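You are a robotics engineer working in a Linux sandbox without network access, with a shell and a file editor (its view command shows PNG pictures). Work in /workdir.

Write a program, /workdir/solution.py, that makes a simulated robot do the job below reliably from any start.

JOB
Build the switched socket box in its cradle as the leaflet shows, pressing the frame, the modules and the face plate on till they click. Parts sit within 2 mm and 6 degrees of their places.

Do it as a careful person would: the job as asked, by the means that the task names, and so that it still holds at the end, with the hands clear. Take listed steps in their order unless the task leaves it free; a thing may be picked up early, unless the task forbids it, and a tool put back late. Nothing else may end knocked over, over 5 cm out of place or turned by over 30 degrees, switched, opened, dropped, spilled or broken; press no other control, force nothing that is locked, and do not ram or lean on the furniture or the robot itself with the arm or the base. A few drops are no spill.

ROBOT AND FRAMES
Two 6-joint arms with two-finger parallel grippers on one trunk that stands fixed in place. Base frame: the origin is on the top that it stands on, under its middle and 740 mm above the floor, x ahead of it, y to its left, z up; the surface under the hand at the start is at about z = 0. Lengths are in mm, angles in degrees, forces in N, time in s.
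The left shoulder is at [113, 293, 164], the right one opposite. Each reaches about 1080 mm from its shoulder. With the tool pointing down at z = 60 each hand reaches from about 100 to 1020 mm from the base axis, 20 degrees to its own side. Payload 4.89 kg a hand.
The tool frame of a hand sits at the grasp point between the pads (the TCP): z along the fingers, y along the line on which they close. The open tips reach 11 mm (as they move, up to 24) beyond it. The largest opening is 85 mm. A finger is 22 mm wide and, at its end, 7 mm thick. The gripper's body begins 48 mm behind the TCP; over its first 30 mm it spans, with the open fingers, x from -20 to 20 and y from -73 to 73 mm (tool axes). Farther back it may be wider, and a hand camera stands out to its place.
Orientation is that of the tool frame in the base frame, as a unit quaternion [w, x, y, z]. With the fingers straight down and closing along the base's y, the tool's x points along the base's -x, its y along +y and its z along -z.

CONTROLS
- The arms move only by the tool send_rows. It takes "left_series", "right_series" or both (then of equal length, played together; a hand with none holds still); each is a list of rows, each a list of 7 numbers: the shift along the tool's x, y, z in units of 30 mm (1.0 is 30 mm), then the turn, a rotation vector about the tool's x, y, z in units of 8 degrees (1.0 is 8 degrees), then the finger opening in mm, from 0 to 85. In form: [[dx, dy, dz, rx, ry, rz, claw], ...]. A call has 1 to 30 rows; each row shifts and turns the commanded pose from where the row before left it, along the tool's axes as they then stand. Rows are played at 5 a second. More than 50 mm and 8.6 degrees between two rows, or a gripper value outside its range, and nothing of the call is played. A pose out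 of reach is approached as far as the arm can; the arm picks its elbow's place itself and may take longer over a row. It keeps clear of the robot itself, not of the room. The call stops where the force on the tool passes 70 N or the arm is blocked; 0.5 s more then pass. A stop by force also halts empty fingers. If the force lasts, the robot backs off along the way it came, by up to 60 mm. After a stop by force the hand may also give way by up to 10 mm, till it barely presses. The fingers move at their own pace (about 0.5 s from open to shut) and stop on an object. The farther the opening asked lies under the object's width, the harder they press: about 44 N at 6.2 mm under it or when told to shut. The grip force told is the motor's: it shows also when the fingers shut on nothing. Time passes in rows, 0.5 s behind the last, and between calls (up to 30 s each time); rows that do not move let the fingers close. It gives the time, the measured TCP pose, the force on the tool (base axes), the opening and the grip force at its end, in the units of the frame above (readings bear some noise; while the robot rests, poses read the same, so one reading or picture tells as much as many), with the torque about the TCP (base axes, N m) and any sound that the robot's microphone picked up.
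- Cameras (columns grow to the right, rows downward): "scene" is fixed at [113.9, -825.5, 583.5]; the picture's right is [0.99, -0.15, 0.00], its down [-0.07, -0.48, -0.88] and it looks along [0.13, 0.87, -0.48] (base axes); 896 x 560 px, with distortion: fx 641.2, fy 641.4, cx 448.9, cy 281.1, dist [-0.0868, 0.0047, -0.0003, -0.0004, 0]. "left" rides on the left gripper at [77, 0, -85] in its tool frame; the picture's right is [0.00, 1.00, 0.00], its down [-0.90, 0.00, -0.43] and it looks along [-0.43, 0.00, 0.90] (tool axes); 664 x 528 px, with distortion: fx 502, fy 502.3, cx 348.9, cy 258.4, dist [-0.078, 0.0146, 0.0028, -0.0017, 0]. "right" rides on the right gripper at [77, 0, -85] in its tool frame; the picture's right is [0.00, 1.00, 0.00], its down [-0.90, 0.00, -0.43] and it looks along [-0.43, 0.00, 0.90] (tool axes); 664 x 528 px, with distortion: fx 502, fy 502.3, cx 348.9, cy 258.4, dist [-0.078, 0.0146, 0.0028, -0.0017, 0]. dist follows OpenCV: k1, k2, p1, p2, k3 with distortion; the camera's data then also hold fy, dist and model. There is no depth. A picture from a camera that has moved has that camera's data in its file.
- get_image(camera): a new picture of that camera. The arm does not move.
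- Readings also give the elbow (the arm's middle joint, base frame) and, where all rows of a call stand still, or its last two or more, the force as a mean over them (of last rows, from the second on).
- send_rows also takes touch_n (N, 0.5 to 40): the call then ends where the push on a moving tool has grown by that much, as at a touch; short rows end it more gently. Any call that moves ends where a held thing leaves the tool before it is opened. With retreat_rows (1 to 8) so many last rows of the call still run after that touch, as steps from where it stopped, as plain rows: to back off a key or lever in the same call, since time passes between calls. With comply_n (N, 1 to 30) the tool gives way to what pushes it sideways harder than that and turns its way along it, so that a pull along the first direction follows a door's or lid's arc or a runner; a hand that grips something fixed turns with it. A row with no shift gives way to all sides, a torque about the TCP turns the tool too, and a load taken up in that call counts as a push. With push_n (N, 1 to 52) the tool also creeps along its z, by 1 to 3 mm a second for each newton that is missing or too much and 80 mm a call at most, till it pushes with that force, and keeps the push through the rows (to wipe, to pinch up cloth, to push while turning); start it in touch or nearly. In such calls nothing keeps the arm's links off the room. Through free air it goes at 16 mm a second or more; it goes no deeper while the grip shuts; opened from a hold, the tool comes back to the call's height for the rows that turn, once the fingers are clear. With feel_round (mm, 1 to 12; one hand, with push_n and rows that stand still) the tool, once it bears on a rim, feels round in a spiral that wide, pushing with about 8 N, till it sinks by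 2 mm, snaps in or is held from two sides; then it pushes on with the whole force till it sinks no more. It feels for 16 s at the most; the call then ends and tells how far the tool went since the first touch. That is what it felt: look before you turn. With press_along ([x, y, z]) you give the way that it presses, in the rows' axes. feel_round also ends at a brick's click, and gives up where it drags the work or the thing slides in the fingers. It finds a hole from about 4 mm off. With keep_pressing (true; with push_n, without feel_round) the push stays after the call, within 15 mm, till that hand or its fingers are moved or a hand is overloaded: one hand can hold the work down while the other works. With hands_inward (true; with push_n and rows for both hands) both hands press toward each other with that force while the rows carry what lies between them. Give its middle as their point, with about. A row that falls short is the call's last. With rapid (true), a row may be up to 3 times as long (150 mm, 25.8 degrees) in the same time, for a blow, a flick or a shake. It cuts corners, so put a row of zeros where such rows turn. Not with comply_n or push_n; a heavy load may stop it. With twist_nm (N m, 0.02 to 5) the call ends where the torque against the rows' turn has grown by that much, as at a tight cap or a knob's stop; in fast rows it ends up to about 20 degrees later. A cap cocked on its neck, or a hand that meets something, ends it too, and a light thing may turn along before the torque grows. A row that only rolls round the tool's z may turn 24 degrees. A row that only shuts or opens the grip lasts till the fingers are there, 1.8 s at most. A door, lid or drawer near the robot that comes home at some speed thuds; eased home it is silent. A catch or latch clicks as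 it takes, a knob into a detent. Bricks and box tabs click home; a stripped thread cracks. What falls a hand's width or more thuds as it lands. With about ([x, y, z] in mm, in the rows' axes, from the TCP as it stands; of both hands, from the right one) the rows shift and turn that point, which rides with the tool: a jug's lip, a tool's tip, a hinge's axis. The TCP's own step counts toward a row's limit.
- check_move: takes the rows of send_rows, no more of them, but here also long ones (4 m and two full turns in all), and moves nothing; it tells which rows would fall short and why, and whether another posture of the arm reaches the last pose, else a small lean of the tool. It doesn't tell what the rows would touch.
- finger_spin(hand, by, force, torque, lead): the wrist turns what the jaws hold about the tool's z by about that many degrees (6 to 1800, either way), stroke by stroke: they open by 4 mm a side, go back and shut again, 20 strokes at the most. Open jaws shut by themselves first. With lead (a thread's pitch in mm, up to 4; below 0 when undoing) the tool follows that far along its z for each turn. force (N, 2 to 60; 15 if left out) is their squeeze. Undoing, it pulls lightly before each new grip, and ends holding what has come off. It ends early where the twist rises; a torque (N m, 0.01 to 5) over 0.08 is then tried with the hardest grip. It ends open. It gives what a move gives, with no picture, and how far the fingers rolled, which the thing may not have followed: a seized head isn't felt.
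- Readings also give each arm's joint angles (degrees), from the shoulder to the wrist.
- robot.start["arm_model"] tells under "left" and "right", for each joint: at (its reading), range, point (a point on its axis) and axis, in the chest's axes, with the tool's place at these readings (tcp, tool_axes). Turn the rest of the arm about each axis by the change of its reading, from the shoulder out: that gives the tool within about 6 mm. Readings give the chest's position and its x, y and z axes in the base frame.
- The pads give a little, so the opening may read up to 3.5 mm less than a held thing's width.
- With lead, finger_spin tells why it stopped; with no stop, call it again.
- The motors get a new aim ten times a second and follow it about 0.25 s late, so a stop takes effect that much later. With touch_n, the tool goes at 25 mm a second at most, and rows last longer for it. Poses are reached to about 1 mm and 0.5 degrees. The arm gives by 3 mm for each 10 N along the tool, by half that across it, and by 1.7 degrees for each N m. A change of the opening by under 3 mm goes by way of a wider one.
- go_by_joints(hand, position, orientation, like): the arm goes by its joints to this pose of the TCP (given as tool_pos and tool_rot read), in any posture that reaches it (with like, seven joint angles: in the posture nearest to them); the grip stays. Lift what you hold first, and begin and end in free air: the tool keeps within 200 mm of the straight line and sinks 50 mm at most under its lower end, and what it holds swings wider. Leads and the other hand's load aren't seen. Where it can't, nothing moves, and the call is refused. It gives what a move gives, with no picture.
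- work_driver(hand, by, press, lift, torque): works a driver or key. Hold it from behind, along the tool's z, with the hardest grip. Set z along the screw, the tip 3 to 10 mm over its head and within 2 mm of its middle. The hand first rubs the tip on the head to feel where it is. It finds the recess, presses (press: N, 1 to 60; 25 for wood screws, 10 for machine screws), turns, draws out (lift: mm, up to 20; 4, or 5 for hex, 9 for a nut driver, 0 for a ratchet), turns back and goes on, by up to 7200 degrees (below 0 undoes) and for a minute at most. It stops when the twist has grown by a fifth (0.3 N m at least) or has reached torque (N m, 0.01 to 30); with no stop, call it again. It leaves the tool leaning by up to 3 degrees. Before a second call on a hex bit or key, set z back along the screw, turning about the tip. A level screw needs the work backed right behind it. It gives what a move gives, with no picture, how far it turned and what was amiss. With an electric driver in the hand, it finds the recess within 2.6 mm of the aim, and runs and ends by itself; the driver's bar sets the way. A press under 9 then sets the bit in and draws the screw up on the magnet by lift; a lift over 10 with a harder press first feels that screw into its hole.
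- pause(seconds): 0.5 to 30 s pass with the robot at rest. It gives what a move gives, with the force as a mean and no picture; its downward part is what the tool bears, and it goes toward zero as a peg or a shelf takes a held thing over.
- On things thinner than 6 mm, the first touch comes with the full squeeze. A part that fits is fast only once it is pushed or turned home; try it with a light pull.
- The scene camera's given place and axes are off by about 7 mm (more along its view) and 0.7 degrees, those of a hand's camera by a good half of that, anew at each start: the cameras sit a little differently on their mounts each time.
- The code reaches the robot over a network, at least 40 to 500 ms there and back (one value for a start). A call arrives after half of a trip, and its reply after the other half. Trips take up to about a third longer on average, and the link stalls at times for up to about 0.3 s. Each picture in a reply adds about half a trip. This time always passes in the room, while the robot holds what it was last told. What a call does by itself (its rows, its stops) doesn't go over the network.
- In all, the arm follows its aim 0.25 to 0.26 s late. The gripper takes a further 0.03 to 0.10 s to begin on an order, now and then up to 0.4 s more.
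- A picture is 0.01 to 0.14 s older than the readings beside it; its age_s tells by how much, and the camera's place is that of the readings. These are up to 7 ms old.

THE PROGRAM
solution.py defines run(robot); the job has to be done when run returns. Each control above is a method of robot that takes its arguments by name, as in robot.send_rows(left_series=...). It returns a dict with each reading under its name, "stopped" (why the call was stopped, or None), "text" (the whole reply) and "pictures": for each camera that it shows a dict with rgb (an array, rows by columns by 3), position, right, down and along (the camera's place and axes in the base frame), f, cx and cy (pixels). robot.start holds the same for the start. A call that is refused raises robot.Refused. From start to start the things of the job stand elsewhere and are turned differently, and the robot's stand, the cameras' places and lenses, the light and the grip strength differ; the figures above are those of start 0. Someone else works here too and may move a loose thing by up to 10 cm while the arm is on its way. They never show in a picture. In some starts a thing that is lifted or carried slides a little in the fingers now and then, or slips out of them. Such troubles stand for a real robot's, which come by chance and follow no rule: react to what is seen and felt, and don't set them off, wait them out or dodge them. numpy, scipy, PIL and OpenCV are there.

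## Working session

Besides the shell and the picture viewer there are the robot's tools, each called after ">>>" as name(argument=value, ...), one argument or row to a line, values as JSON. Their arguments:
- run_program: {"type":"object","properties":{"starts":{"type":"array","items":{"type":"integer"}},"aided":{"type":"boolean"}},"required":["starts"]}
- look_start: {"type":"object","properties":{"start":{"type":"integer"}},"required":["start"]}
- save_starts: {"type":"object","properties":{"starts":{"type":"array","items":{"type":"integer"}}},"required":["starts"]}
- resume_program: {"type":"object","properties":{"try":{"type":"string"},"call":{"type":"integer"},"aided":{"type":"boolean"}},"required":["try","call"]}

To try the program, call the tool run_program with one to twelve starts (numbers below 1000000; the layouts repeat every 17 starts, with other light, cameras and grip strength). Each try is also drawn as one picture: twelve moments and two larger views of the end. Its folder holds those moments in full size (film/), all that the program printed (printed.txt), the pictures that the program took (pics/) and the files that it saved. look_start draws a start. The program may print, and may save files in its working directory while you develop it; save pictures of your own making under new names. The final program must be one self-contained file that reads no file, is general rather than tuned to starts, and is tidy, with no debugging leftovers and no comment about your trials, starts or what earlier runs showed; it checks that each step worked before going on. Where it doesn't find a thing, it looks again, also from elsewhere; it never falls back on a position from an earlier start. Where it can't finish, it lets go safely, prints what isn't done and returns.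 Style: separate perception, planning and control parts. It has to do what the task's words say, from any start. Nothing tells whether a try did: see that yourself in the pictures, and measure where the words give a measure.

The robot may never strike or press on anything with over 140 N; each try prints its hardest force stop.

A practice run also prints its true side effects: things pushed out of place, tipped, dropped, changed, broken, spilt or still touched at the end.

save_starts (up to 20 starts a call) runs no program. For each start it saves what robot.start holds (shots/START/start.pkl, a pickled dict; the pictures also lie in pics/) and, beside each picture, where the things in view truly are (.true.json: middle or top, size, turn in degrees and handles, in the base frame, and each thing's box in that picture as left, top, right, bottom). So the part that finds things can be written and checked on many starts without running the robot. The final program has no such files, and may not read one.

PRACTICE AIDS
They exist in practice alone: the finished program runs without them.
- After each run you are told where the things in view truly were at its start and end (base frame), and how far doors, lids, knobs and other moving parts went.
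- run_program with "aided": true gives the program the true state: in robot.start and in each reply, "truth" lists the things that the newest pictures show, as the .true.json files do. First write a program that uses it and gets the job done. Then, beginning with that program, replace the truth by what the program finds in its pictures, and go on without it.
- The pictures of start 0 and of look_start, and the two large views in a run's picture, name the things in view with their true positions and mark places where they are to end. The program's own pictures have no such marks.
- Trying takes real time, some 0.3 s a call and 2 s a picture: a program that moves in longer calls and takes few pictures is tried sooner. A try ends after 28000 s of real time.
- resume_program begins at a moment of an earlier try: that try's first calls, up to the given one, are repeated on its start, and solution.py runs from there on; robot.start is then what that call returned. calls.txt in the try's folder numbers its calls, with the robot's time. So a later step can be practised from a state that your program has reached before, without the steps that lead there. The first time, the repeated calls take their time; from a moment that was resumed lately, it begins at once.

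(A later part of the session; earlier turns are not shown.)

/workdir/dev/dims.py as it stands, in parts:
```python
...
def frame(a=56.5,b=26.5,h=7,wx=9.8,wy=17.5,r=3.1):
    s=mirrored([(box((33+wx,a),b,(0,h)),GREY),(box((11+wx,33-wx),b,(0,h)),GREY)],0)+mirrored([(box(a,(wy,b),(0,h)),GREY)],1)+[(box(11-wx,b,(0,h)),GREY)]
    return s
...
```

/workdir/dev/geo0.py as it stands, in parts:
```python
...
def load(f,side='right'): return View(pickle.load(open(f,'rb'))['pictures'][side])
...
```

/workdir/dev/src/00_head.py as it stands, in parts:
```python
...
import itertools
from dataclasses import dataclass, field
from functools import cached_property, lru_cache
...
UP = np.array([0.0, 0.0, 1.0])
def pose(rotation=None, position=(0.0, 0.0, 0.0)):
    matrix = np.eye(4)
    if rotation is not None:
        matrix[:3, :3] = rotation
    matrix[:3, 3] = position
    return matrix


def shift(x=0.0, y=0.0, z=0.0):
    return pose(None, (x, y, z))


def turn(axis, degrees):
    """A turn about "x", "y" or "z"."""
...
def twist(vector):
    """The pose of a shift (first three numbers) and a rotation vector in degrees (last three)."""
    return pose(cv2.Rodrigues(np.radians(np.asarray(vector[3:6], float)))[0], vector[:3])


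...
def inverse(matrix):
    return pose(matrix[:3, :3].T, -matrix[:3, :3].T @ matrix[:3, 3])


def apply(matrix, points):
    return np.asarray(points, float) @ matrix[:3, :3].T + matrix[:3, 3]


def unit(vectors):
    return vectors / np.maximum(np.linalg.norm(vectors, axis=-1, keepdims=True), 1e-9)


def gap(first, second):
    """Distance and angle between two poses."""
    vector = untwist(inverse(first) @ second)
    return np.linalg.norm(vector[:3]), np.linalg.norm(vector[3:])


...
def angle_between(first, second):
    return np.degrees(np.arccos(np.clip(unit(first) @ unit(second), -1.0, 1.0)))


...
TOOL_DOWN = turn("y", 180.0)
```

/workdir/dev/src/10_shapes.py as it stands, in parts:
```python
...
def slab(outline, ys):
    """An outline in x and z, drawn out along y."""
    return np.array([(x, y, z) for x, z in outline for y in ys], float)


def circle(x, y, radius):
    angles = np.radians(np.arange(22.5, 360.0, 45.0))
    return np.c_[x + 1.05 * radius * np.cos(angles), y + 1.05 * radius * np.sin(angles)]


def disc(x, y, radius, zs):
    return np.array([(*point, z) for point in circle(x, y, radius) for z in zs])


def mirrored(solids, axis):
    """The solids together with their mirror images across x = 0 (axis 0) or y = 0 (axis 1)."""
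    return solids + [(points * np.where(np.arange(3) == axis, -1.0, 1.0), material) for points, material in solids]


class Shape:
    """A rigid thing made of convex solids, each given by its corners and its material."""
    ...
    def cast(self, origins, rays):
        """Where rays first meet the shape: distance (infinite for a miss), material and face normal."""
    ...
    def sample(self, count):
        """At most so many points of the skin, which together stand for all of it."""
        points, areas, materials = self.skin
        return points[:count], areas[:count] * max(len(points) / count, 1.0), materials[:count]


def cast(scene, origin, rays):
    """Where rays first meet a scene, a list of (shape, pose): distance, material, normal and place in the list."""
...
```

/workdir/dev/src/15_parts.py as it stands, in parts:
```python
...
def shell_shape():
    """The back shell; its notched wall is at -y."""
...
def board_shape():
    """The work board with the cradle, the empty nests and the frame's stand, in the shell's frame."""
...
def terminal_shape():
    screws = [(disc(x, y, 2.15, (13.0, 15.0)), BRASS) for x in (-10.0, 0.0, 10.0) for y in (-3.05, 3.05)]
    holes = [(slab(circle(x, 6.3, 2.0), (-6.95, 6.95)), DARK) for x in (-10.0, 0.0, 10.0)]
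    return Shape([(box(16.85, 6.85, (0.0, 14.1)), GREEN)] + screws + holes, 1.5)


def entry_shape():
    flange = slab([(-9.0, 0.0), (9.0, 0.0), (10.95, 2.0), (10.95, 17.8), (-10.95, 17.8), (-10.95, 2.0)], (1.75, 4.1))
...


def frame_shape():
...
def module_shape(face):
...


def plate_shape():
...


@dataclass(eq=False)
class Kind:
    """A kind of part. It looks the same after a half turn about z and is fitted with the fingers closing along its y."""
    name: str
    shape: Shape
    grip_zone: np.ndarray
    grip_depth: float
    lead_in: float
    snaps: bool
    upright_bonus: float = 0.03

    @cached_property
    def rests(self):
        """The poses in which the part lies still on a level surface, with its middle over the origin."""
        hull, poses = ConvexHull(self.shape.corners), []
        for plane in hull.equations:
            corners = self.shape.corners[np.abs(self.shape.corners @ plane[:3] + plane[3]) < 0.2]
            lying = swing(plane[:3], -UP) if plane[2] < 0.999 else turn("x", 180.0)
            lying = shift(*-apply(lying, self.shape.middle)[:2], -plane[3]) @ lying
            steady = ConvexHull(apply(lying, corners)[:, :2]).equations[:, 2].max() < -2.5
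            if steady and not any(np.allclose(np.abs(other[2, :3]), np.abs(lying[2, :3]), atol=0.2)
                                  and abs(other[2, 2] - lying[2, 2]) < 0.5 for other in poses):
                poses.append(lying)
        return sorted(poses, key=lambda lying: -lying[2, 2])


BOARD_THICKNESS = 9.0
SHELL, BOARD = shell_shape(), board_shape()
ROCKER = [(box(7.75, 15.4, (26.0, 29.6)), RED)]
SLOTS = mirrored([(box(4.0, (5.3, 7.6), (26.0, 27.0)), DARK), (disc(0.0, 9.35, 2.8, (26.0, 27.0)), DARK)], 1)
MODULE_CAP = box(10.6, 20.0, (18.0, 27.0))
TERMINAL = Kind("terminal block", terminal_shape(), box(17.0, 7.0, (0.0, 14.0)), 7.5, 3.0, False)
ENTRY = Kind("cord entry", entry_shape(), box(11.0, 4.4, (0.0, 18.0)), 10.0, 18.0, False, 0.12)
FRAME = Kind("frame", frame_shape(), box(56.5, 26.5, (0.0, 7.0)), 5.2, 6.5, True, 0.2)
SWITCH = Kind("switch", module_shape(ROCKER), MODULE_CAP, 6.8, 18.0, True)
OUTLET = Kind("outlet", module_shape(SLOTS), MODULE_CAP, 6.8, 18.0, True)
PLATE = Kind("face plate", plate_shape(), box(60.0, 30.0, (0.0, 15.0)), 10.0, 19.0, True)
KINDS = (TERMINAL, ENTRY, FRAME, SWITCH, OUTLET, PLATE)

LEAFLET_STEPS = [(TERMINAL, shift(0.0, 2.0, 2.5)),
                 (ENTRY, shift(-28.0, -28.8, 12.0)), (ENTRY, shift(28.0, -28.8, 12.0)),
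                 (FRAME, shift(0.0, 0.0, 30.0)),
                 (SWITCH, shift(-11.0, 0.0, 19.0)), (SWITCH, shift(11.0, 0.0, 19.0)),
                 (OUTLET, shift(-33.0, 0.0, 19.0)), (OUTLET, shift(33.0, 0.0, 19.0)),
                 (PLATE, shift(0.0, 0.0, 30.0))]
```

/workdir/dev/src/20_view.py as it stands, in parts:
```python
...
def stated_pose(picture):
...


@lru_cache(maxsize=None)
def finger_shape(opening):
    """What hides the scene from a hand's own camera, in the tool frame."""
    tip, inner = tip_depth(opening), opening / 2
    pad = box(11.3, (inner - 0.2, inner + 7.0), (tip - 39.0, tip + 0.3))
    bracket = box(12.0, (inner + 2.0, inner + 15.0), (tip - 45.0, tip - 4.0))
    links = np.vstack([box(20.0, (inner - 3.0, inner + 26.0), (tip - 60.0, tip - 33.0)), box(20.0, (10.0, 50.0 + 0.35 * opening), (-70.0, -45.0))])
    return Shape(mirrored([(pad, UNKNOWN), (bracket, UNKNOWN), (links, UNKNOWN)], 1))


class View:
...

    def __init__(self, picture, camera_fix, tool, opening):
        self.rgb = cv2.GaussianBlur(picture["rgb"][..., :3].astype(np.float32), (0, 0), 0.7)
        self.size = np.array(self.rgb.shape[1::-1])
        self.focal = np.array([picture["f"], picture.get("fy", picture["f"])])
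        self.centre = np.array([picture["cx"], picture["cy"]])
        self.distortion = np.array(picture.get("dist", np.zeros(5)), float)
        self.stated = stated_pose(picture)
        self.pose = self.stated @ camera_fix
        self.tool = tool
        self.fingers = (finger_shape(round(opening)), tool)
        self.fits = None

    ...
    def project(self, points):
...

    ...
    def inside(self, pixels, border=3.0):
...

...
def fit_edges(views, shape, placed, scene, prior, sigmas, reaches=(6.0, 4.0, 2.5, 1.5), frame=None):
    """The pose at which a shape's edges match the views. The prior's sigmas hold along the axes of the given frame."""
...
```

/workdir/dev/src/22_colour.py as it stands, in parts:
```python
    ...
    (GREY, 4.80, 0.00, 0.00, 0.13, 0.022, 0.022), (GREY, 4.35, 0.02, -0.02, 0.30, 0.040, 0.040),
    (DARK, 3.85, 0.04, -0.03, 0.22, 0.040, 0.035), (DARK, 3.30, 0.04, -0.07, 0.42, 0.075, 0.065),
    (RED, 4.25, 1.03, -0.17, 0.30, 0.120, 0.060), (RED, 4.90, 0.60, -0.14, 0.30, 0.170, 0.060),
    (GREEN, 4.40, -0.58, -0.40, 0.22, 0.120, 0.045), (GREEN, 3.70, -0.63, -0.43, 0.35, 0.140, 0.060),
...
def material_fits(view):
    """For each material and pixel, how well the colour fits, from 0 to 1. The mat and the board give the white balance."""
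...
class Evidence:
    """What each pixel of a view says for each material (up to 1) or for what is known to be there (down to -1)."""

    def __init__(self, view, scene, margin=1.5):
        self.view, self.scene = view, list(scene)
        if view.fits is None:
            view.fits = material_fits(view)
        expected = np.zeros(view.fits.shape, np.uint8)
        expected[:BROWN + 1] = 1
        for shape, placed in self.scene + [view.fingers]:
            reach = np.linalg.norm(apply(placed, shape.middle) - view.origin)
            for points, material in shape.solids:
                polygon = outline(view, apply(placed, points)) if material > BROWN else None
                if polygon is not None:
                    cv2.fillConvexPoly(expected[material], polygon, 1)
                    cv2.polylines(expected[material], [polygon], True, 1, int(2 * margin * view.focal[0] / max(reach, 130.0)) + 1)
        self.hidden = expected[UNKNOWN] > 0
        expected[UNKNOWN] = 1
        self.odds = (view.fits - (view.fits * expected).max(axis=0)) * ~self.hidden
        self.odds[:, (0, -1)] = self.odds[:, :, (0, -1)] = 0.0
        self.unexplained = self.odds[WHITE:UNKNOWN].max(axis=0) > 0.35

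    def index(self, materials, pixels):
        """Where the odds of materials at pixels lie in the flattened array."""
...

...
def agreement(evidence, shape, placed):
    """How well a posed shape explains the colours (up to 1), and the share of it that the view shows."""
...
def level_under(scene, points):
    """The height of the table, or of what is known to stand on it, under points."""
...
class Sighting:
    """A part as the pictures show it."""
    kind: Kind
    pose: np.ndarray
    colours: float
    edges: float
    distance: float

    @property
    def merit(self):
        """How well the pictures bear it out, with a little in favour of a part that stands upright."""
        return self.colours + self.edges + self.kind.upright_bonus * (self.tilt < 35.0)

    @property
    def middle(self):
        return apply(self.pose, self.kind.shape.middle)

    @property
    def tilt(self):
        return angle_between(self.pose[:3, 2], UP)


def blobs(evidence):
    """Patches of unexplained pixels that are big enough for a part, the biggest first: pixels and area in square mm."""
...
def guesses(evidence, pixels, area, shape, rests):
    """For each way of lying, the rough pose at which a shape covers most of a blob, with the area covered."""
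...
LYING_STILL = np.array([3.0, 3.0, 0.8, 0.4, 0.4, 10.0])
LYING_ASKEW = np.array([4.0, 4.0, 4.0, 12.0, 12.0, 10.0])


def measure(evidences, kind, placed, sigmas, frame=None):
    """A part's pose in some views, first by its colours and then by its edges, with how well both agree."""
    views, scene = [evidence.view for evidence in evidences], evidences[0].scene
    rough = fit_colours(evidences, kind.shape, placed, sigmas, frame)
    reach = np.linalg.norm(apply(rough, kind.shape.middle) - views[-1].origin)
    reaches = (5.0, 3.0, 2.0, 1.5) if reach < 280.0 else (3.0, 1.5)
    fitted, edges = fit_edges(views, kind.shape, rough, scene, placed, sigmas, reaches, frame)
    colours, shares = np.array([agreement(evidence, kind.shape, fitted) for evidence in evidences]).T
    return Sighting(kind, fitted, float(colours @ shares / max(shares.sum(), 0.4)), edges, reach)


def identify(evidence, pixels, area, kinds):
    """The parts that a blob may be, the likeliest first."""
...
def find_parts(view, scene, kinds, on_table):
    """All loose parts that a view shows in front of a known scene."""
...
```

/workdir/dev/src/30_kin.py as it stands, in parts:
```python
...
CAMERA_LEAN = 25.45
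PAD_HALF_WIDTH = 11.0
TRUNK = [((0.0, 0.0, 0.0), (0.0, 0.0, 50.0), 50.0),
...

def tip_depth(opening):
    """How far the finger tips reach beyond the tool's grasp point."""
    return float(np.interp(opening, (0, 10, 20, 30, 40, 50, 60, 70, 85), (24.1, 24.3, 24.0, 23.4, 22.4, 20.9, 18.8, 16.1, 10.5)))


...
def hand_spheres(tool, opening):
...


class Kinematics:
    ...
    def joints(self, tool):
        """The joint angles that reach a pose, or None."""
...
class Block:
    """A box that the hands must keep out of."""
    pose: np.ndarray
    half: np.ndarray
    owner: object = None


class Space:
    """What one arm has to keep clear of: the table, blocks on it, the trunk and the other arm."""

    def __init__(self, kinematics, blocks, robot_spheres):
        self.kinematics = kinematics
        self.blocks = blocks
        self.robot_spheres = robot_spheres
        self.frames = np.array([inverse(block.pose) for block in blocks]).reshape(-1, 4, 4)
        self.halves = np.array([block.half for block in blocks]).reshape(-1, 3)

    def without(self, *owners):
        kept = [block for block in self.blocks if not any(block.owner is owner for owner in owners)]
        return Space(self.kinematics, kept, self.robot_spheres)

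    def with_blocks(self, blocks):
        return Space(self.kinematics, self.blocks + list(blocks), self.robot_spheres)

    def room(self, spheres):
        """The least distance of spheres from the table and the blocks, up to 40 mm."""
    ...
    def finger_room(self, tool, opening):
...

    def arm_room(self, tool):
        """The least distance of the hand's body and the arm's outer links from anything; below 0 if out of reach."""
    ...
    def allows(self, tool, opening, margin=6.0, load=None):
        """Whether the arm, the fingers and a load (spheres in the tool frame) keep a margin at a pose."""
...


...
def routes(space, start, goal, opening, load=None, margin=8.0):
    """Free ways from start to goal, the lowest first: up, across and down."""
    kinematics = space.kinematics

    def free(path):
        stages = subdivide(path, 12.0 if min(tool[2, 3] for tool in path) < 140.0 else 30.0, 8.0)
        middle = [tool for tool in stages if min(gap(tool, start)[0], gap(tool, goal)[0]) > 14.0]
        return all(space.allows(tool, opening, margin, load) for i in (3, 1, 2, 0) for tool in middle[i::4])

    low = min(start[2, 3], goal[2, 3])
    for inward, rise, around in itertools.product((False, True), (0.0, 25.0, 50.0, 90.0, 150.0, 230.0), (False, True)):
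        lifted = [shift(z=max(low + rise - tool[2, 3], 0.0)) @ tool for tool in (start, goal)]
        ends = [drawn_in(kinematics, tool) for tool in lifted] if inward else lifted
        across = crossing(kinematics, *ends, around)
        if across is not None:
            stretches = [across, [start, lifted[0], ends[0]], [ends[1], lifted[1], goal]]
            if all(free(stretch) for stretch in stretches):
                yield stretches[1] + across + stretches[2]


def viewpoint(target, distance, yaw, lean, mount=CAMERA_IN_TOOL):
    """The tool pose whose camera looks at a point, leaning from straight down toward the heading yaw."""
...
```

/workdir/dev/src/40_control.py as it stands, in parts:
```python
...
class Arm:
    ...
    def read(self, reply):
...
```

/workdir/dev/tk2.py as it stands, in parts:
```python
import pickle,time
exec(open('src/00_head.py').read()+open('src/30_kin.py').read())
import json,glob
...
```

```bash
cd /workdir/dev; python3 - <<'E'
s=open('src/15_parts.py').read()
s=s.replace("(-6.95, 6.95)), DARK)","(-6.95, 6.95)), BROWN)")
i=s.index('@dataclass(eq=False)\nclass Kind'); j=s.index('    @cached_property\n    def rests')
s=s[:i]+'''@dataclass(eq=False)
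class Kind:
    """A kind of part. It looks the same after a half turn about z and is fitted with the fingers closing along its y."""
    name: str
    shape: Shape
    grip_zone: np.ndarray = None    # the box on whose sides the pads bear
    grip_depth: float = 0.0         # how far the finger tips go below the top of that box
    lead_in: float = 0.0            # the height over its seat at which the part meets the box
    entered: float = 0.0            # below this height over its seat it has found its way in
    press_opening: float = 0.0      # the opening at which the finger tips can press on it
    snaps: bool = False
    upright_bonus: float = 0.03

'''+s[j:]
i=s.index('BOARD_THICKNESS = 9.0'); j=s.index('LEAFLET_STEPS =')
s=s[:i]+'''BOARD_THICKNESS = 9.0
BOARD = board_shape()
LEAFLET = Shape([(slab([(-2.0, 0.0), (193.0, 0.0), (186.0, 268.0), (-2.0, 3.0)], (-213.0, 213.0)), UNKNOWN)])
ROCKER = [(box(7.75, 15.4, (26.0, 29.6)), RED)]
SLOTS = mirrored([(box(4.0, (5.3, 7.6), (26.0, 27.0)), DARK), (disc(0.0, 9.35, 2.8, (26.0, 27.0)), DARK)], 1)
MODULE_CAP = box(10.6, 20.0, (18.0, 27.0))

SHELL = Kind("back shell", shell_shape())
TERMINAL = Kind("terminal block", terminal_shape(), box(17.0, 7.0, (0.0, 14.0)), 7.5, 3.0, 1.5)
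ENTRY = Kind("cord entry", entry_shape(), box(11.0, 4.4, (0.0, 18.0)), 9.0, 18.0, 4.0, upright_bonus=0.08)
FRAME = Kind("frame", frame_shape(), box(56.5, 26.5, (0.0, 7.0)), 5.0, 6.5, 2.2, 39.0, True, upright_bonus=0.2)
SWITCH = Kind("switch", module_shape(ROCKER), MODULE_CAP, 6.8, 18.0, 13.5, 32.0, True)
OUTLET = Kind("outlet", module_shape(SLOTS), MODULE_CAP, 6.8, 18.0, 13.5, 28.0, True)
PLATE = Kind("face plate", plate_shape(), box(60.0, 30.0, (0.0, 15.0)), 10.0, 8.0, 2.2, 44.0, True)
MODULES = (SWITCH, OUTLET)

# The leaflet's steps in their order: each part with its seat in the shell's frame.
'''+s[j:]+'''

@lru_cache(maxsize=None)
def box_shape(steps):
    """The shell with the parts of these steps in it."""
    parts = [(apply(seat, points), material) for kind, seat in (LEAFLET_STEPS[step] for step in steps)
             for points, material in kind.shape.solids]
    return Shape(SHELL.shape.solids + parts, 3.0)
'''
open('src/15_parts.py','w').write(s)

s=open('src/20_view.py').read()
s=s.replace("    def __init__(self, picture, camera_fix, tool, opening):","    def __init__(self, picture, stated, camera_fix, tool, opening):").replace("        self.stated = stated_pose(picture)\n        self.pose = self.stated @ camera_fix","        self.stated, self.pose = stated, stated @ camera_fix")
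open('src/20_view.py','w').write(s)

s=open('src/22_colour.py').read()
s=s.replace("(DARK, 3.85, 0.04, -0.03, 0.22, 0.040, 0.035), (DARK, 3.30, 0.04, -0.07, 0.42, 0.075, 0.065),","(DARK, 3.85, 0.04, -0.03, 0.22, 0.040, 0.035), (DARK, 3.30, 0.04, -0.07, 0.42, 0.075, 0.065),\n    (DARK, 4.35, 0.04, -0.04, 0.35, 0.050, 0.050),")
s=s.replace("def __init__(self, view, scene, margin=1.5):","def __init__(self, view, scene):")
s=s.replace('''            reach = np.linalg.norm(apply(placed, shape.middle) - view.origin)
''','''            margin = 1.5 * view.focal[0] / max(np.linalg.norm(apply(placed, shape.middle) - view.origin), 130.0)
''').replace("int(2 * margin * view.focal[0] / max(reach, 130.0)) + 1)","1 if material == UNKNOWN else int(2 * margin) + 1)")
s=s.replace('''    edges: float
    distance: float
''','''    edges: float
    share: float
    distance: float
    inspected: bool = False
''')
s=s.replace('''edges, reach)''','''edges, float(shares.max()), reach)''')
s=s.replace('''LYING_ASKEW = np.array([4.0, 4.0, 4.0, 12.0, 12.0, 10.0])
''','''LYING_ASKEW = np.array([4.0, 4.0, 4.0, 12.0, 12.0, 10.0])
LYING_ANYHOW = np.array([7.0, 7.0, 9.0, 28.0, 28.0, 20.0])
''')
s=s.replace('''    @property
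    def middle(self):
        return apply(self.pose''','''    @property
    def clarity(self):
        return self.merit * min(self.share / 0.9, 1.0) + 0.3 * (self.distance < 280.0) + 0.3 * self.inspected

    @property
    def middle(self):
        return apply(self.pose''')
s+='''

def scrutinise(evidences, spot, kinds):
    """The part that close views show near a spot, however it lies, or None."""
    starts = []
    for evidence in evidences:
        centre = evidence.view.project(spot)
        near = [(np.linalg.norm(pixels[::7] - centre, axis=1).min(), pixels, area) for pixels, area in blobs(evidence)]
        distance, pixels, area = min(near, key=lambda blob: blob[0], default=(np.inf, None, None))
        if distance < 70.0:
            starts += [start for start in identify(evidence, pixels, area, kinds)[:3] if np.linalg.norm(start.middle - spot) < 60.0]
    best = None
    for sigmas, handicap, good in ((LYING_STILL, 0.0, 0.0), (LYING_ASKEW, 0.09, np.inf), (LYING_ANYHOW, 0.12, 1.15)):
        if best is None or best[0] < good:
            for start in starts:
                sighting = measure(evidences, start.kind, start.pose, sigmas)
                if best is None or sighting.merit - handicap > best[0]:
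                    best = (sighting.merit - handicap, sighting)
    return best and best[1]


def find_shell(view):
    """The likeliest sighting of the empty shell in a view, or None. It may be turned the wrong way round."""
    evidence, sightings = Evidence(view, []), []
    for pixels, area in blobs(evidence):
        if 4000.0 < area < 25000.0:
            for _, placed in guesses(evidence, pixels, area, SHELL.shape, [shift(z=BOARD_THICKNESS)]):
                sightings += [measure([evidence], SHELL, placed @ turn("z", flip), np.array([4.0, 4.0, 5.0, 0.4, 0.4, 5.0]))
                              for flip in (0.0, 180.0)]
    return max(sightings, key=lambda sighting: sighting.clarity, default=None)


def board_under(views, shell):
    """The board's pose: that of the shell or turned half round, whichever covers more wood."""
    def wood(placed):
        points = apply(placed, [(x, y, 0.0) for x in range(-270, 280, 20) for y in range(-50, 150, 10)])
        seen = [(view, pixels[view.inside(pixels)].astype(int)) for view in views for pixels in [view.project(points)]]
        return sum(view.fits[WOOD, pixels[:, 1], pixels[:, 0]].sum() for view, pixels in seen)

    return max((shell, shell @ turn("z", 180.0)), key=wood)


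def find_leaflet(view):
    """The pose of the leaflet's foot, a long straight border with the mat before it and paper behind, or None."""
    cell, fits = 3.0, material_fits(view)
    ground = np.dstack(np.meshgrid(np.arange(250.0, 750.0, cell), np.arange(-550.0, 550.0, cell), 0.0))
    pixels = view.project(ground).astype(np.float32)
    paper = cv2.remap(fits[[WHITE, GREY]].max(axis=0) - fits[MAT], pixels[..., 0], pixels[..., 1], cv2.INTER_LINEAR)
    offsets = np.dstack(np.meshgrid(np.arange(-40, 41) * cell, np.arange(-85, 86) * cell, 0.0))
    best = (0.45, None)
    for yaw in np.arange(-24.0, 25.0, 1.5):
        x, y, _ = np.moveaxis(apply(turn("z", -yaw), offsets), -1, 0)
        sheet = (x > 0.0) & (x < 12.0) & (np.abs(y) < 210.0)
        mat = (np.abs(x) < 12.0) & (np.abs(y) < 245.0) & ~sheet
        merits = cv2.filter2D(paper, -1, (sheet * 1.0 - mat) / (sheet.sum() + mat.sum()), borderType=cv2.BORDER_CONSTANT)
        if merits.max() > best[0]:
            best = (merits.max(), shift(*ground[np.unravel_index(merits.argmax(), merits.shape)]) @ turn("z", yaw))
    return best[1]
'''
open('src/22_colour.py','w').write(s)
E
cat > src/25_bench.py <<'E'


# ======================================================================================
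# Perception: what is known about the bench
# ======================================================================================

IN_FINGERS = np.array([3.0, 0.5, 3.0, 0.7, 7.0, 0.7])
SLID_IN_FINGERS = np.array([8.0, 0.8, 8.0, 1.5, 20.0, 1.5])
SHELL_PLAY = np.array([1.5, 1.5, 1.0, 0.25, 0.25, 0.7])
NEAR_SEAT = np.array([1.5, 1.5, 2.0, 3.0, 3.0, 3.0])
TRUNK = [((0.0, 0.0, 0.0), (0.0, 0.0, 50.0), 50.0),
         ((22.0, 0.0, 68.0), (-80.0, 0.0, 68.0), 35.0),
         ((0.0, 0.0, 50.0), (-200.0, 0.0, 1000.0), 30.0)]


@dataclass
class Hold:
    """A part in the fingers: its pose in the tool frame and its width between the pads."""
    kind: Kind
    pose: np.ndarray
    width: float


class Bench:
    """Where the fixed things stand, which steps are done and where the loose parts lie."""

    def __init__(self, feet):
        self.shell = self.board = self.leaflet = None
        self.done, self.loose = set(), []
        columns = TRUNK + [((*foot[:2], 0.0), (*foot[:2], 170.0), 85.0) for foot in feet]
        self.robot = Shape([(np.vstack([disc(x, y, radius, (z, z + radius)) for x, y, z in ends]), UNKNOWN)
                            for *ends, radius in columns])

    @property
    def box(self):
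        return box_shape(tuple(sorted(self.done)))

    def kinds_left(self):
        return list(dict.fromkeys(kind for step, (kind, _) in enumerate(LEAFLET_STEPS) if step not in self.done))

    def seat(self, step):
        return self.shell @ LEAFLET_STEPS[step][1]

    def surroundings(self):
        things = [(BOARD, self.board), (self.robot, np.eye(4)), (LEAFLET, self.leaflet)]
        return [(shape, placed) for shape, placed in things if placed is not None]

    def scene(self):
        """Everything but the loose parts, as shapes with their poses."""
        return self.surroundings() + ([] if self.shell is None else [(self.box, self.shell)])

    def on_table(self, spot):
        return spot[0] > -70.0 and abs(spot[1]) < 650.0 and apply(inverse(self.leaflet), spot)[0] < 170.0

    def forget(self, part):
        self.loose = [other for other in self.loose if other is not part]

    def note(self, part):
        """Enters a loose part, in the place of whatever was thought to lie there."""
        self.loose = [other for other in self.loose if not same_place(other, part)] + [part]

    def take_in(self, view):
        """Brings the list of loose parts up to date with a view."""
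        evidence = Evidence(view, self.scene())
        for part in self.loose:
            if view.inside(view.project(part.middle)):
                colours, share = agreement(evidence, part.kind.shape, part.pose)
                if share > 0.5 and colours < -0.1:
                    self.forget(part)
        for part in find_parts(view, self.scene(), self.kinds_left(), self.on_table):
            if all(part.clarity > other.clarity for other in self.loose if same_place(other, part)):
                self.note(part)

    def track_shell(self, view, others=()):
        """Follows the shell within its play in the cradle; tells whether the view bore it out."""
        placed, edges = fit_edges([view], self.box, self.shell, [*self.surroundings(), *others], self.shell, SHELL_PLAY)
        if edges > 0.4:
            self.shell = placed
        return edges > 0.4

    def track_hold(self, view, hold):
        """Measures how a part sits in the fingers; tells whether it was seen there."""
        evidence, expected = Evidence(view, self.scene()), view.tool @ hold.pose
        seen = measure([evidence], hold.kind, expected, IN_FINGERS, view.tool)
        if seen.edges < 0.55:
            seen = max(seen, measure([evidence], hold.kind, expected, SLID_IN_FINGERS, view.tool), key=lambda fit: fit.merit)
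        if seen.edges > 0.3:
            hold.pose = inverse(view.tool) @ seen.pose
        return seen.edges > 0.3

    def seated(self, views, step):
        """Whether the views show a step's part in its seat."""
        kind = LEAFLET_STEPS[step][0]
        scene = self.surroundings() + [(box_shape(tuple(sorted(self.done - {step}))), self.shell)]
        seen = measure([Evidence(view, scene) for view in views], kind, self.seat(step), NEAR_SEAT)
        distance, angle = gap(*(placed @ shift(*kind.shape.middle) for placed in (self.seat(step), seen.pose)))
        return seen.colours > 0.0 and seen.edges > 0.3 and distance < 1.7 and angle < 5.0


def same_place(first, second):
    return np.linalg.norm(first.middle - second.middle) < 0.7 * sum(part.kind.shape.half[:2].min() + 5.0 for part in (first, second))
E
python3 - <<'E'
s=open('src/30_kin.py').read()
i=s.index('PAD_HALF_WIDTH'); j=s.index('def tip_depth')
s=s[:i]+'TRAVEL_HEIGHT = 44.0\n\n\n'+s[j:]
s=s.replace('''    half: np.ndarray
    owner: object = None
''','''    half: np.ndarray
    owner: object = None


def blocks_of(shape, placed, owner=None):
    spans = [(points.min(axis=0), points.max(axis=0)) for points, _ in shape.solids]
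    return [Block(placed @ shift(*(low + high) / 2), (high - low) / 2, owner) for low, high in spans]


def bench_blocks(bench):
    """The obstacles on the bench. What lies behind the leaflet, or far out before it is found, counts as a wall."""
    if bench.leaflet is None:
        return [Block(shift(1100.0), np.array([500.0, 2000.0, 2000.0])), Block(shift(880.0), np.array([500.0, 2000.0, 270.0]))]
    blocks = [Block(shift(apply(bench.leaflet, (190.0, 0.0, 0.0))[0] + 500.0), np.array([500.0, 2000.0, 2000.0])),
              Block(bench.leaflet @ turn("y", 35.0) @ shift(58.0, 0.0, 160.0), np.array([60.0, 218.0, 165.0]))]
    if bench.shell is not None:
        blocks += blocks_of(BOARD, bench.board) + blocks_of(bench.box, bench.shell)
    return blocks + [block for part in bench.loose for block in blocks_of(part.kind.shape, part.pose, part)]
''')
s=s.replace('''    def without(self, *owners):
        kept = [block for block in self.blocks if not any(block.owner is owner for owner in owners)]
        return Space(self.kinematics, kept, self.robot_spheres)

    def with_blocks(self, blocks):
        return Space(self.kinematics, self.blocks + list(blocks), self.robot_spheres)
''','''    def without(self, owner):
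        return Space(self.kinematics, [block for block in self.blocks if block.owner is not owner], self.robot_spheres)
''')
s=s.replace('''    low = min(start[2, 3], goal[2, 3])
''','''    hanging = hand_spheres(np.eye(4), opening) if load is None else np.vstack([hand_spheres(np.eye(4), opening), load])

    def lowest(tool):
        return (apply(tool, hanging[:, :3])[:, 2] - hanging[:, 3]).min()

    low = max(min(start[2, 3], goal[2, 3]), *(tool[2, 3] - lowest(tool) + TRAVEL_HEIGHT + margin for tool in (start, goal)))
''').replace("        if across is not None:\n","        if across is not None and min(map(lowest, across)) > TRAVEL_HEIGHT:\n")
s=s.replace("(0.0, 25.0, 50.0, 90.0, 150.0, 230.0)","(0.0, 20.0, 45.0, 90.0, 150.0, 230.0)")
s+='''

def viewpoints(space, scene, target, distance, leans, mount, near, yaws=range(0, 360, 15)):
    """Free tool poses with a clear sight of a point, by the order of the leans and then by the wrist's way from a pose."""
    here = space.kinematics.joints(near)
    for lean in leans:
        tools = [viewpoint(target, distance, yaw, lean, mount) for yaw in yaws]
        angles = [space.kinematics.joints(tool) for tool in tools]
        ways = [np.inf if end is None else np.abs(end - (end if here is None else here)).sum() for end in angles]
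        for tool in (tools[i] for i in np.argsort(ways)):
            camera = tool @ mount
            if space.allows(tool, 85.0, 9.0) and cast(scene, camera[:3, 3], camera[None, :3, 2])[0][0] > distance - 25.0:
                yield tool
'''
open('src/30_kin.py','w').write(s)
E
cat > src/35_grasp.py <<'E'


# ======================================================================================
# Planning: grasps and places
# ======================================================================================

APPROACH = 26.0
RELEASE_GAP = 8.0


@dataclass
class Grasp:
    """The tool's pose in a part's frame, the part's width between the pads and the opening on the way to it."""
    pose: np.ndarray
    width: float
    gape: float = 0.0


def load_spheres(hold):
    shape = hold.kind.shape
    points = apply(hold.pose, np.vstack([shape.sample(60)[0], box(*zip(shape.low, shape.high))]))
    return np.c_[points, np.full(len(points), 1.0)]


def can_work(space, tool, openings, room):
    """Whether the hand can come to a pose along its z and has this much room there at each of these openings."""
    for back in (0.0, 12.0, APPROACH + 14.0):
        stage = tool @ shift(z=-back)
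        if space.arm_room(stage) < 3.0 or min(space.finger_room(stage, opening) for opening in openings) < room:
            return False
    return True


def with_gape(space, part, grasp):
    """The grasp with the widest opening that has room round a part, or None."""
    for extra in (14.0, 7.0):
        if can_work(space, part.pose @ grasp.pose, (grasp.width, grasp.width + extra), 0.7):
            return Grasp(grasp.pose, grasp.width, grasp.width + extra)
    return None


def joint_way(space, start, end):
    angles = [space.kinematics.joints(tool) for tool in (start, end)]
    return np.inf if angles[1] is None else 0.0 if angles[0] is None else float(np.abs(angles[1] - angles[0]).sum())


def fitting_grasps(space, part, step, seat, near):
    """Grasps by which a part can be picked up and put into a step's seat, the best first, each with the part's frame to use."""
    kind, space = part.kind, space.without(part)
    width, top = 2 * kind.grip_zone[:, 1].max(), kind.grip_zone[:, 2].max()
    outward = np.sign(LEAFLET_STEPS[step][1][0, 3])
    slides = [2.5 * outward] if kind in MODULES else [0.0, 0.3 * kind.shape.half[0], -0.3 * kind.shape.half[0]]
    for slide, tilt in itertools.product(slides, (0.0, 10.0, -10.0)):
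        options = []
        for hand_flip, part_flip in itertools.product((0.0, 180.0), repeat=2):
            rise = top - kind.grip_depth + 11.0 * np.sin(np.radians(abs(tilt)))
            in_part = shift(slide, 0.0, rise) @ turn("y", tilt) @ turn("z", hand_flip) @ TOOL_DOWN @ shift(z=-tip_depth(width))
            turned = replace(part, pose=part.pose @ turn("z", part_flip))
            pick, place = turned.pose @ in_part, seat @ in_part
            cost = joint_way(space, near, pick) + joint_way(space, pick, place) + 200.0 * (outward * in_part[0, 0] > 0.0)
            options.append((cost, turned, Grasp(in_part, width)))
        for _, turned, grasp in sorted(options, key=lambda option: option[0]):
            if can_work(space, seat @ grasp.pose, (width, width + RELEASE_GAP), 0.0) and (grasp := with_gape(space, turned, grasp)):
                yield turned, grasp


def next_rests(part, axis):
    """The ways to lay a part down after rolling it about one of its axes, upright first, with how far each is from upright."""
    rests = [rest @ turn("z", flip) for rest in part.kind.rests for flip in (0.0, 180.0)]
    rests = [rest for rest in rests if abs(rest[2, axis]) < 0.1 and angle_between(rest[2, :3], part.pose[2, :3]) < 125.0]
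    return sorted(((angle_between(rest[:3, 2], UP), rest) for rest in rests), key=lambda option: option[0])


def rolling_grasps(part, axis, rest):
    """Grasps across one of a part's axes that keep the fingers off the surface as it lies now and as it is to lie, firmest first."""
    zone = part.kind.grip_zone
    low, high, direction = zone.min(axis=0), zone.max(axis=0), np.eye(3)[axis]
    width = high[axis] - low[axis]
    face = np.array(list(itertools.product(*[[0.0] if i == axis else np.arange(low[i] + 0.75, high[i], 1.5) for i in range(3)])))
    lying = shift(z=-apply(part.pose, part.kind.shape.corners)[:, 2].min()) @ part.pose
    downs = [unit(-placed[2, :3] * (1.0 - direction)) for placed in (lying, rest)]
    options = []
    for tilt, sign in itertools.product(np.arange(-20.0, 21.0, 5.0), (1.0, -1.0)):
        along = twist(np.r_[0.0, 0.0, 0.0, tilt * direction])[:3, :3] @ unit(downs[0] + downs[1])
        axes = pose(np.array([np.cross(sign * direction, along), sign * direction, along]).T, (low + high) / 2)
        spots = apply(inverse(axes), face)
        slides = np.array([(x, 0.0, z) for x in np.arange(-14.0, 14.1, 1.0) for z in spots[:, 2].min() + np.arange(3.0, 22.0, 1.0)])
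        areas = 2.25 * ((np.abs(spots[:, 0] - slides[:, :1]) < 11.0) & (spots[:, 2] < slides[:, 2:])).sum(axis=1)
        tips = np.c_[np.array([-11.0, 11.0]), np.zeros((2, 2))]
        for placed in (lying, rest):
            heights = apply(placed @ axes, slides[:, None] + tips)[..., 2].min(axis=1)
            areas[heights < 1.3] = 0.0
        best = np.argmax(areas - 0.5 * np.abs(slides[:, 0]))
        if areas[best] > 20.0:
            options.append((min(areas[best], 200.0) - abs(tilt), Grasp(axes @ shift(*slides[best]) @ shift(z=-tip_depth(width)), width)))
    return [grasp for _, grasp in sorted(options, key=lambda option: -option[0])]


def free_spots(space, bench, kind, near):
    """Level places with room for a part and the fingers round it, the nearest first."""
    radius = np.hypot(*kind.shape.half[:2]) + 12.0
    ring = np.vstack([circle(0.0, 0.0, radius), circle(0.0, 0.0, radius / 2), [(0.0, 0.0)]])
    spots = np.array([(x, y) for x in np.arange(140.0, 460.0, 20.0) for y in np.arange(-260.0, 261.0, 20.0)])
    for spot in spots[np.argsort(np.linalg.norm(spots - near[:2], axis=1))]:
        levels = level_under(bench.scene(), spot + ring)
        others = [(part.middle[:2], np.hypot(*part.kind.shape.half[:2])) for part in bench.loose if part.middle is not near]
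        lonely = all(np.linalg.norm(spot - middle) > radius + size + 12.0 for middle, size in others if np.any(middle != near[:2]))
        if np.ptp(levels) < 1.0 and levels.max() < BOARD_THICKNESS + 2.0 and lonely:
            if space.room(np.array([[*spot, levels.max() + 50.0, 0.0]])) > 39.0:
                yield np.r_[spot, levels.mean()]


def resting_places(space, bench, hold, rest, tool):
    """Poses on the table in which a part held like this can be laid down, the nearest first."""
    for spot in itertools.islice(free_spots(space, bench, hold.kind, apply(tool @ hold.pose, hold.kind.shape.middle)), 0, 40, 4):
        places = [shift(*spot) @ turn("z", yaw) @ rest for yaw in range(0, 360, 20)]
        for place in sorted(places, key=lambda place: joint_way(space, tool, place @ inverse(hold.pose))):
            if can_work(space, shift(z=2.0) @ place @ inverse(hold.pose), (hold.width, hold.width + 2 * RELEASE_GAP), 0.5):
                yield place


def rolling_plans(space, bench, part):
    """Ways to move a part to a free spot, rolling it nearer to upright if it is not: a grasp and the way it is to lie."""
    space = space.without(part)
    axes = [axis for axis in (1, 0) if abs(part.pose[2, axis]) < 0.6 and np.ptp(part.kind.grip_zone[:, axis]) < 70.0]
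    options = [(tilt, axis, rest) for axis in axes for tilt, rest in next_rests(part, axis) if tilt < max(part.tilt - 45.0, 1.0)]
    if part.tilt > 45.0:
        options += [(200.0, axis, rest) for axis in axes for tilt, rest in next_rests(part, axis) if abs(tilt - part.tilt) < 45.0]
    for _, axis, rest in sorted(options, key=lambda option: (round(option[0] / 45.0), option[1] if part.kind is TERMINAL else 0)):
        for grasp in rolling_grasps(part, axis, rest):
            if grasp := with_gape(space, part, grasp):
                hold = Hold(part.kind, inverse(grasp.pose), grasp.width)
                if next(resting_places(space, bench, hold, rest, part.pose @ grasp.pose), None) is not None:
                    yield grasp, rest
E
sed -i 's/from dataclasses import dataclass, field/from dataclasses import dataclass, replace/' src/00_head.py; df -h /workdir | tail -1; python3 -c "
import pickle;s=pickle.load(open('../shots/0/start.pkl','rb'));print([k for k in s])
print(list(pickle.load(open('../runs/005_start5/log.pkl','rb'))[-1]))" 2>&1 | cut -c1-700
```

```text
/dev/vda        252G  2.4G   79G   3% /
['stopped', 'text', 'clock', 'left_tool_pos', 'left_tool_rot', 'left_contact_force', 'left_wrist_torque', 'left_opening', 'left_grasp_force', 'left_joint angles', 'left_elbow', 'right_tool_pos', 'right_tool_rot', 'right_contact_force', 'right_wrist_torque', 'right_opening', 'right_grasp_force', 'right_joint angles', 'right_elbow', 'chest position', 'chest axes', 'pictures', 'arm_model']
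[[0, 0, -10], {'stopped': None, 'text': "clock: 38.9\nleft_tool_pos: [59.8, 780.2, 350.2]\nleft_tool_rot: [-0.001, -0.705, 0.709, -0.001]\nleft_contact_force: [-0.7, -0.2, 0.9]\nleft_wrist_torque: [0.01, -0.01, -0.02]\nleft_opening: 85.1\nleft_grasp_force: 0.0\nleft_joint angles: [-111.8, -21.4, 0.0, 106.6, 85.0, 90.1, -22.1]\nleft_elbow: [122.4, 277.1, 559.5]\nright_tool_pos: [286.7, 73.9, 96.4]\nright_tool_rot: [-0.002, 0.0, 1.0, 0.002]\nright_contact_force: [-0.5, -0.1, -0.3]\nright_wrist_torque: [0.02, 0.01, 0.04]\nright_opening: 85.3\nright_grasp_force: 0.0\nright_joint angles: [50.9, 15.3, 0.0, 111.6, 127.1, 89.7, 50.9]\nright_elbow: [126.1, -326.9, 574.1]\nright joints allow a turn ab
        [ 77,  96,  78],
        [ 76,  95,  78],
        ...,
        [ 84, 103,  86],
        [ 83, 103,  85],
        [ 84, 105,  86]],

       [[ 76,  95,  77],
        [ 75,  94,  77],
        [ 76,  95,  77],
        ...,
        [ 83, 103,  86],
        [ 83, 103,  86],
        [ 84, 104,  87]],

       [[ 75,  94,  76],
        [ 77,  96,  78],
        [ 75,  94,  77],
        ...,
        [ 85, 104,  87],
        [ 84, 104,  87],
        [ 83, 104,  86]],

       ...,

       [[ 43,  40,  37],
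        [ 44,  42,  39],
        [ 44,  42,  38],
        ...,
        [ 42,  41,  38],
        [ 42,  41,  38],
        [ 41,  40,  38]],

       [[ 44,  41,  38],
        [ 42,  41,  37],
        [ 44,  42,  38],
        ...,
        [ 41,  40,  37],
        [ 41,  40,  37],
        [ 42,  39,  38]],

       [[ 42,  40,  38],
        [ 43,  42,  39],
        [ 43,  42,  38],
        ...,
        [ 42,  41,  39],
        [ 41,  39,  37],
        [ 42,  39,  38]]], shape=(528, 664, 3), dtype=uint8)}]
```

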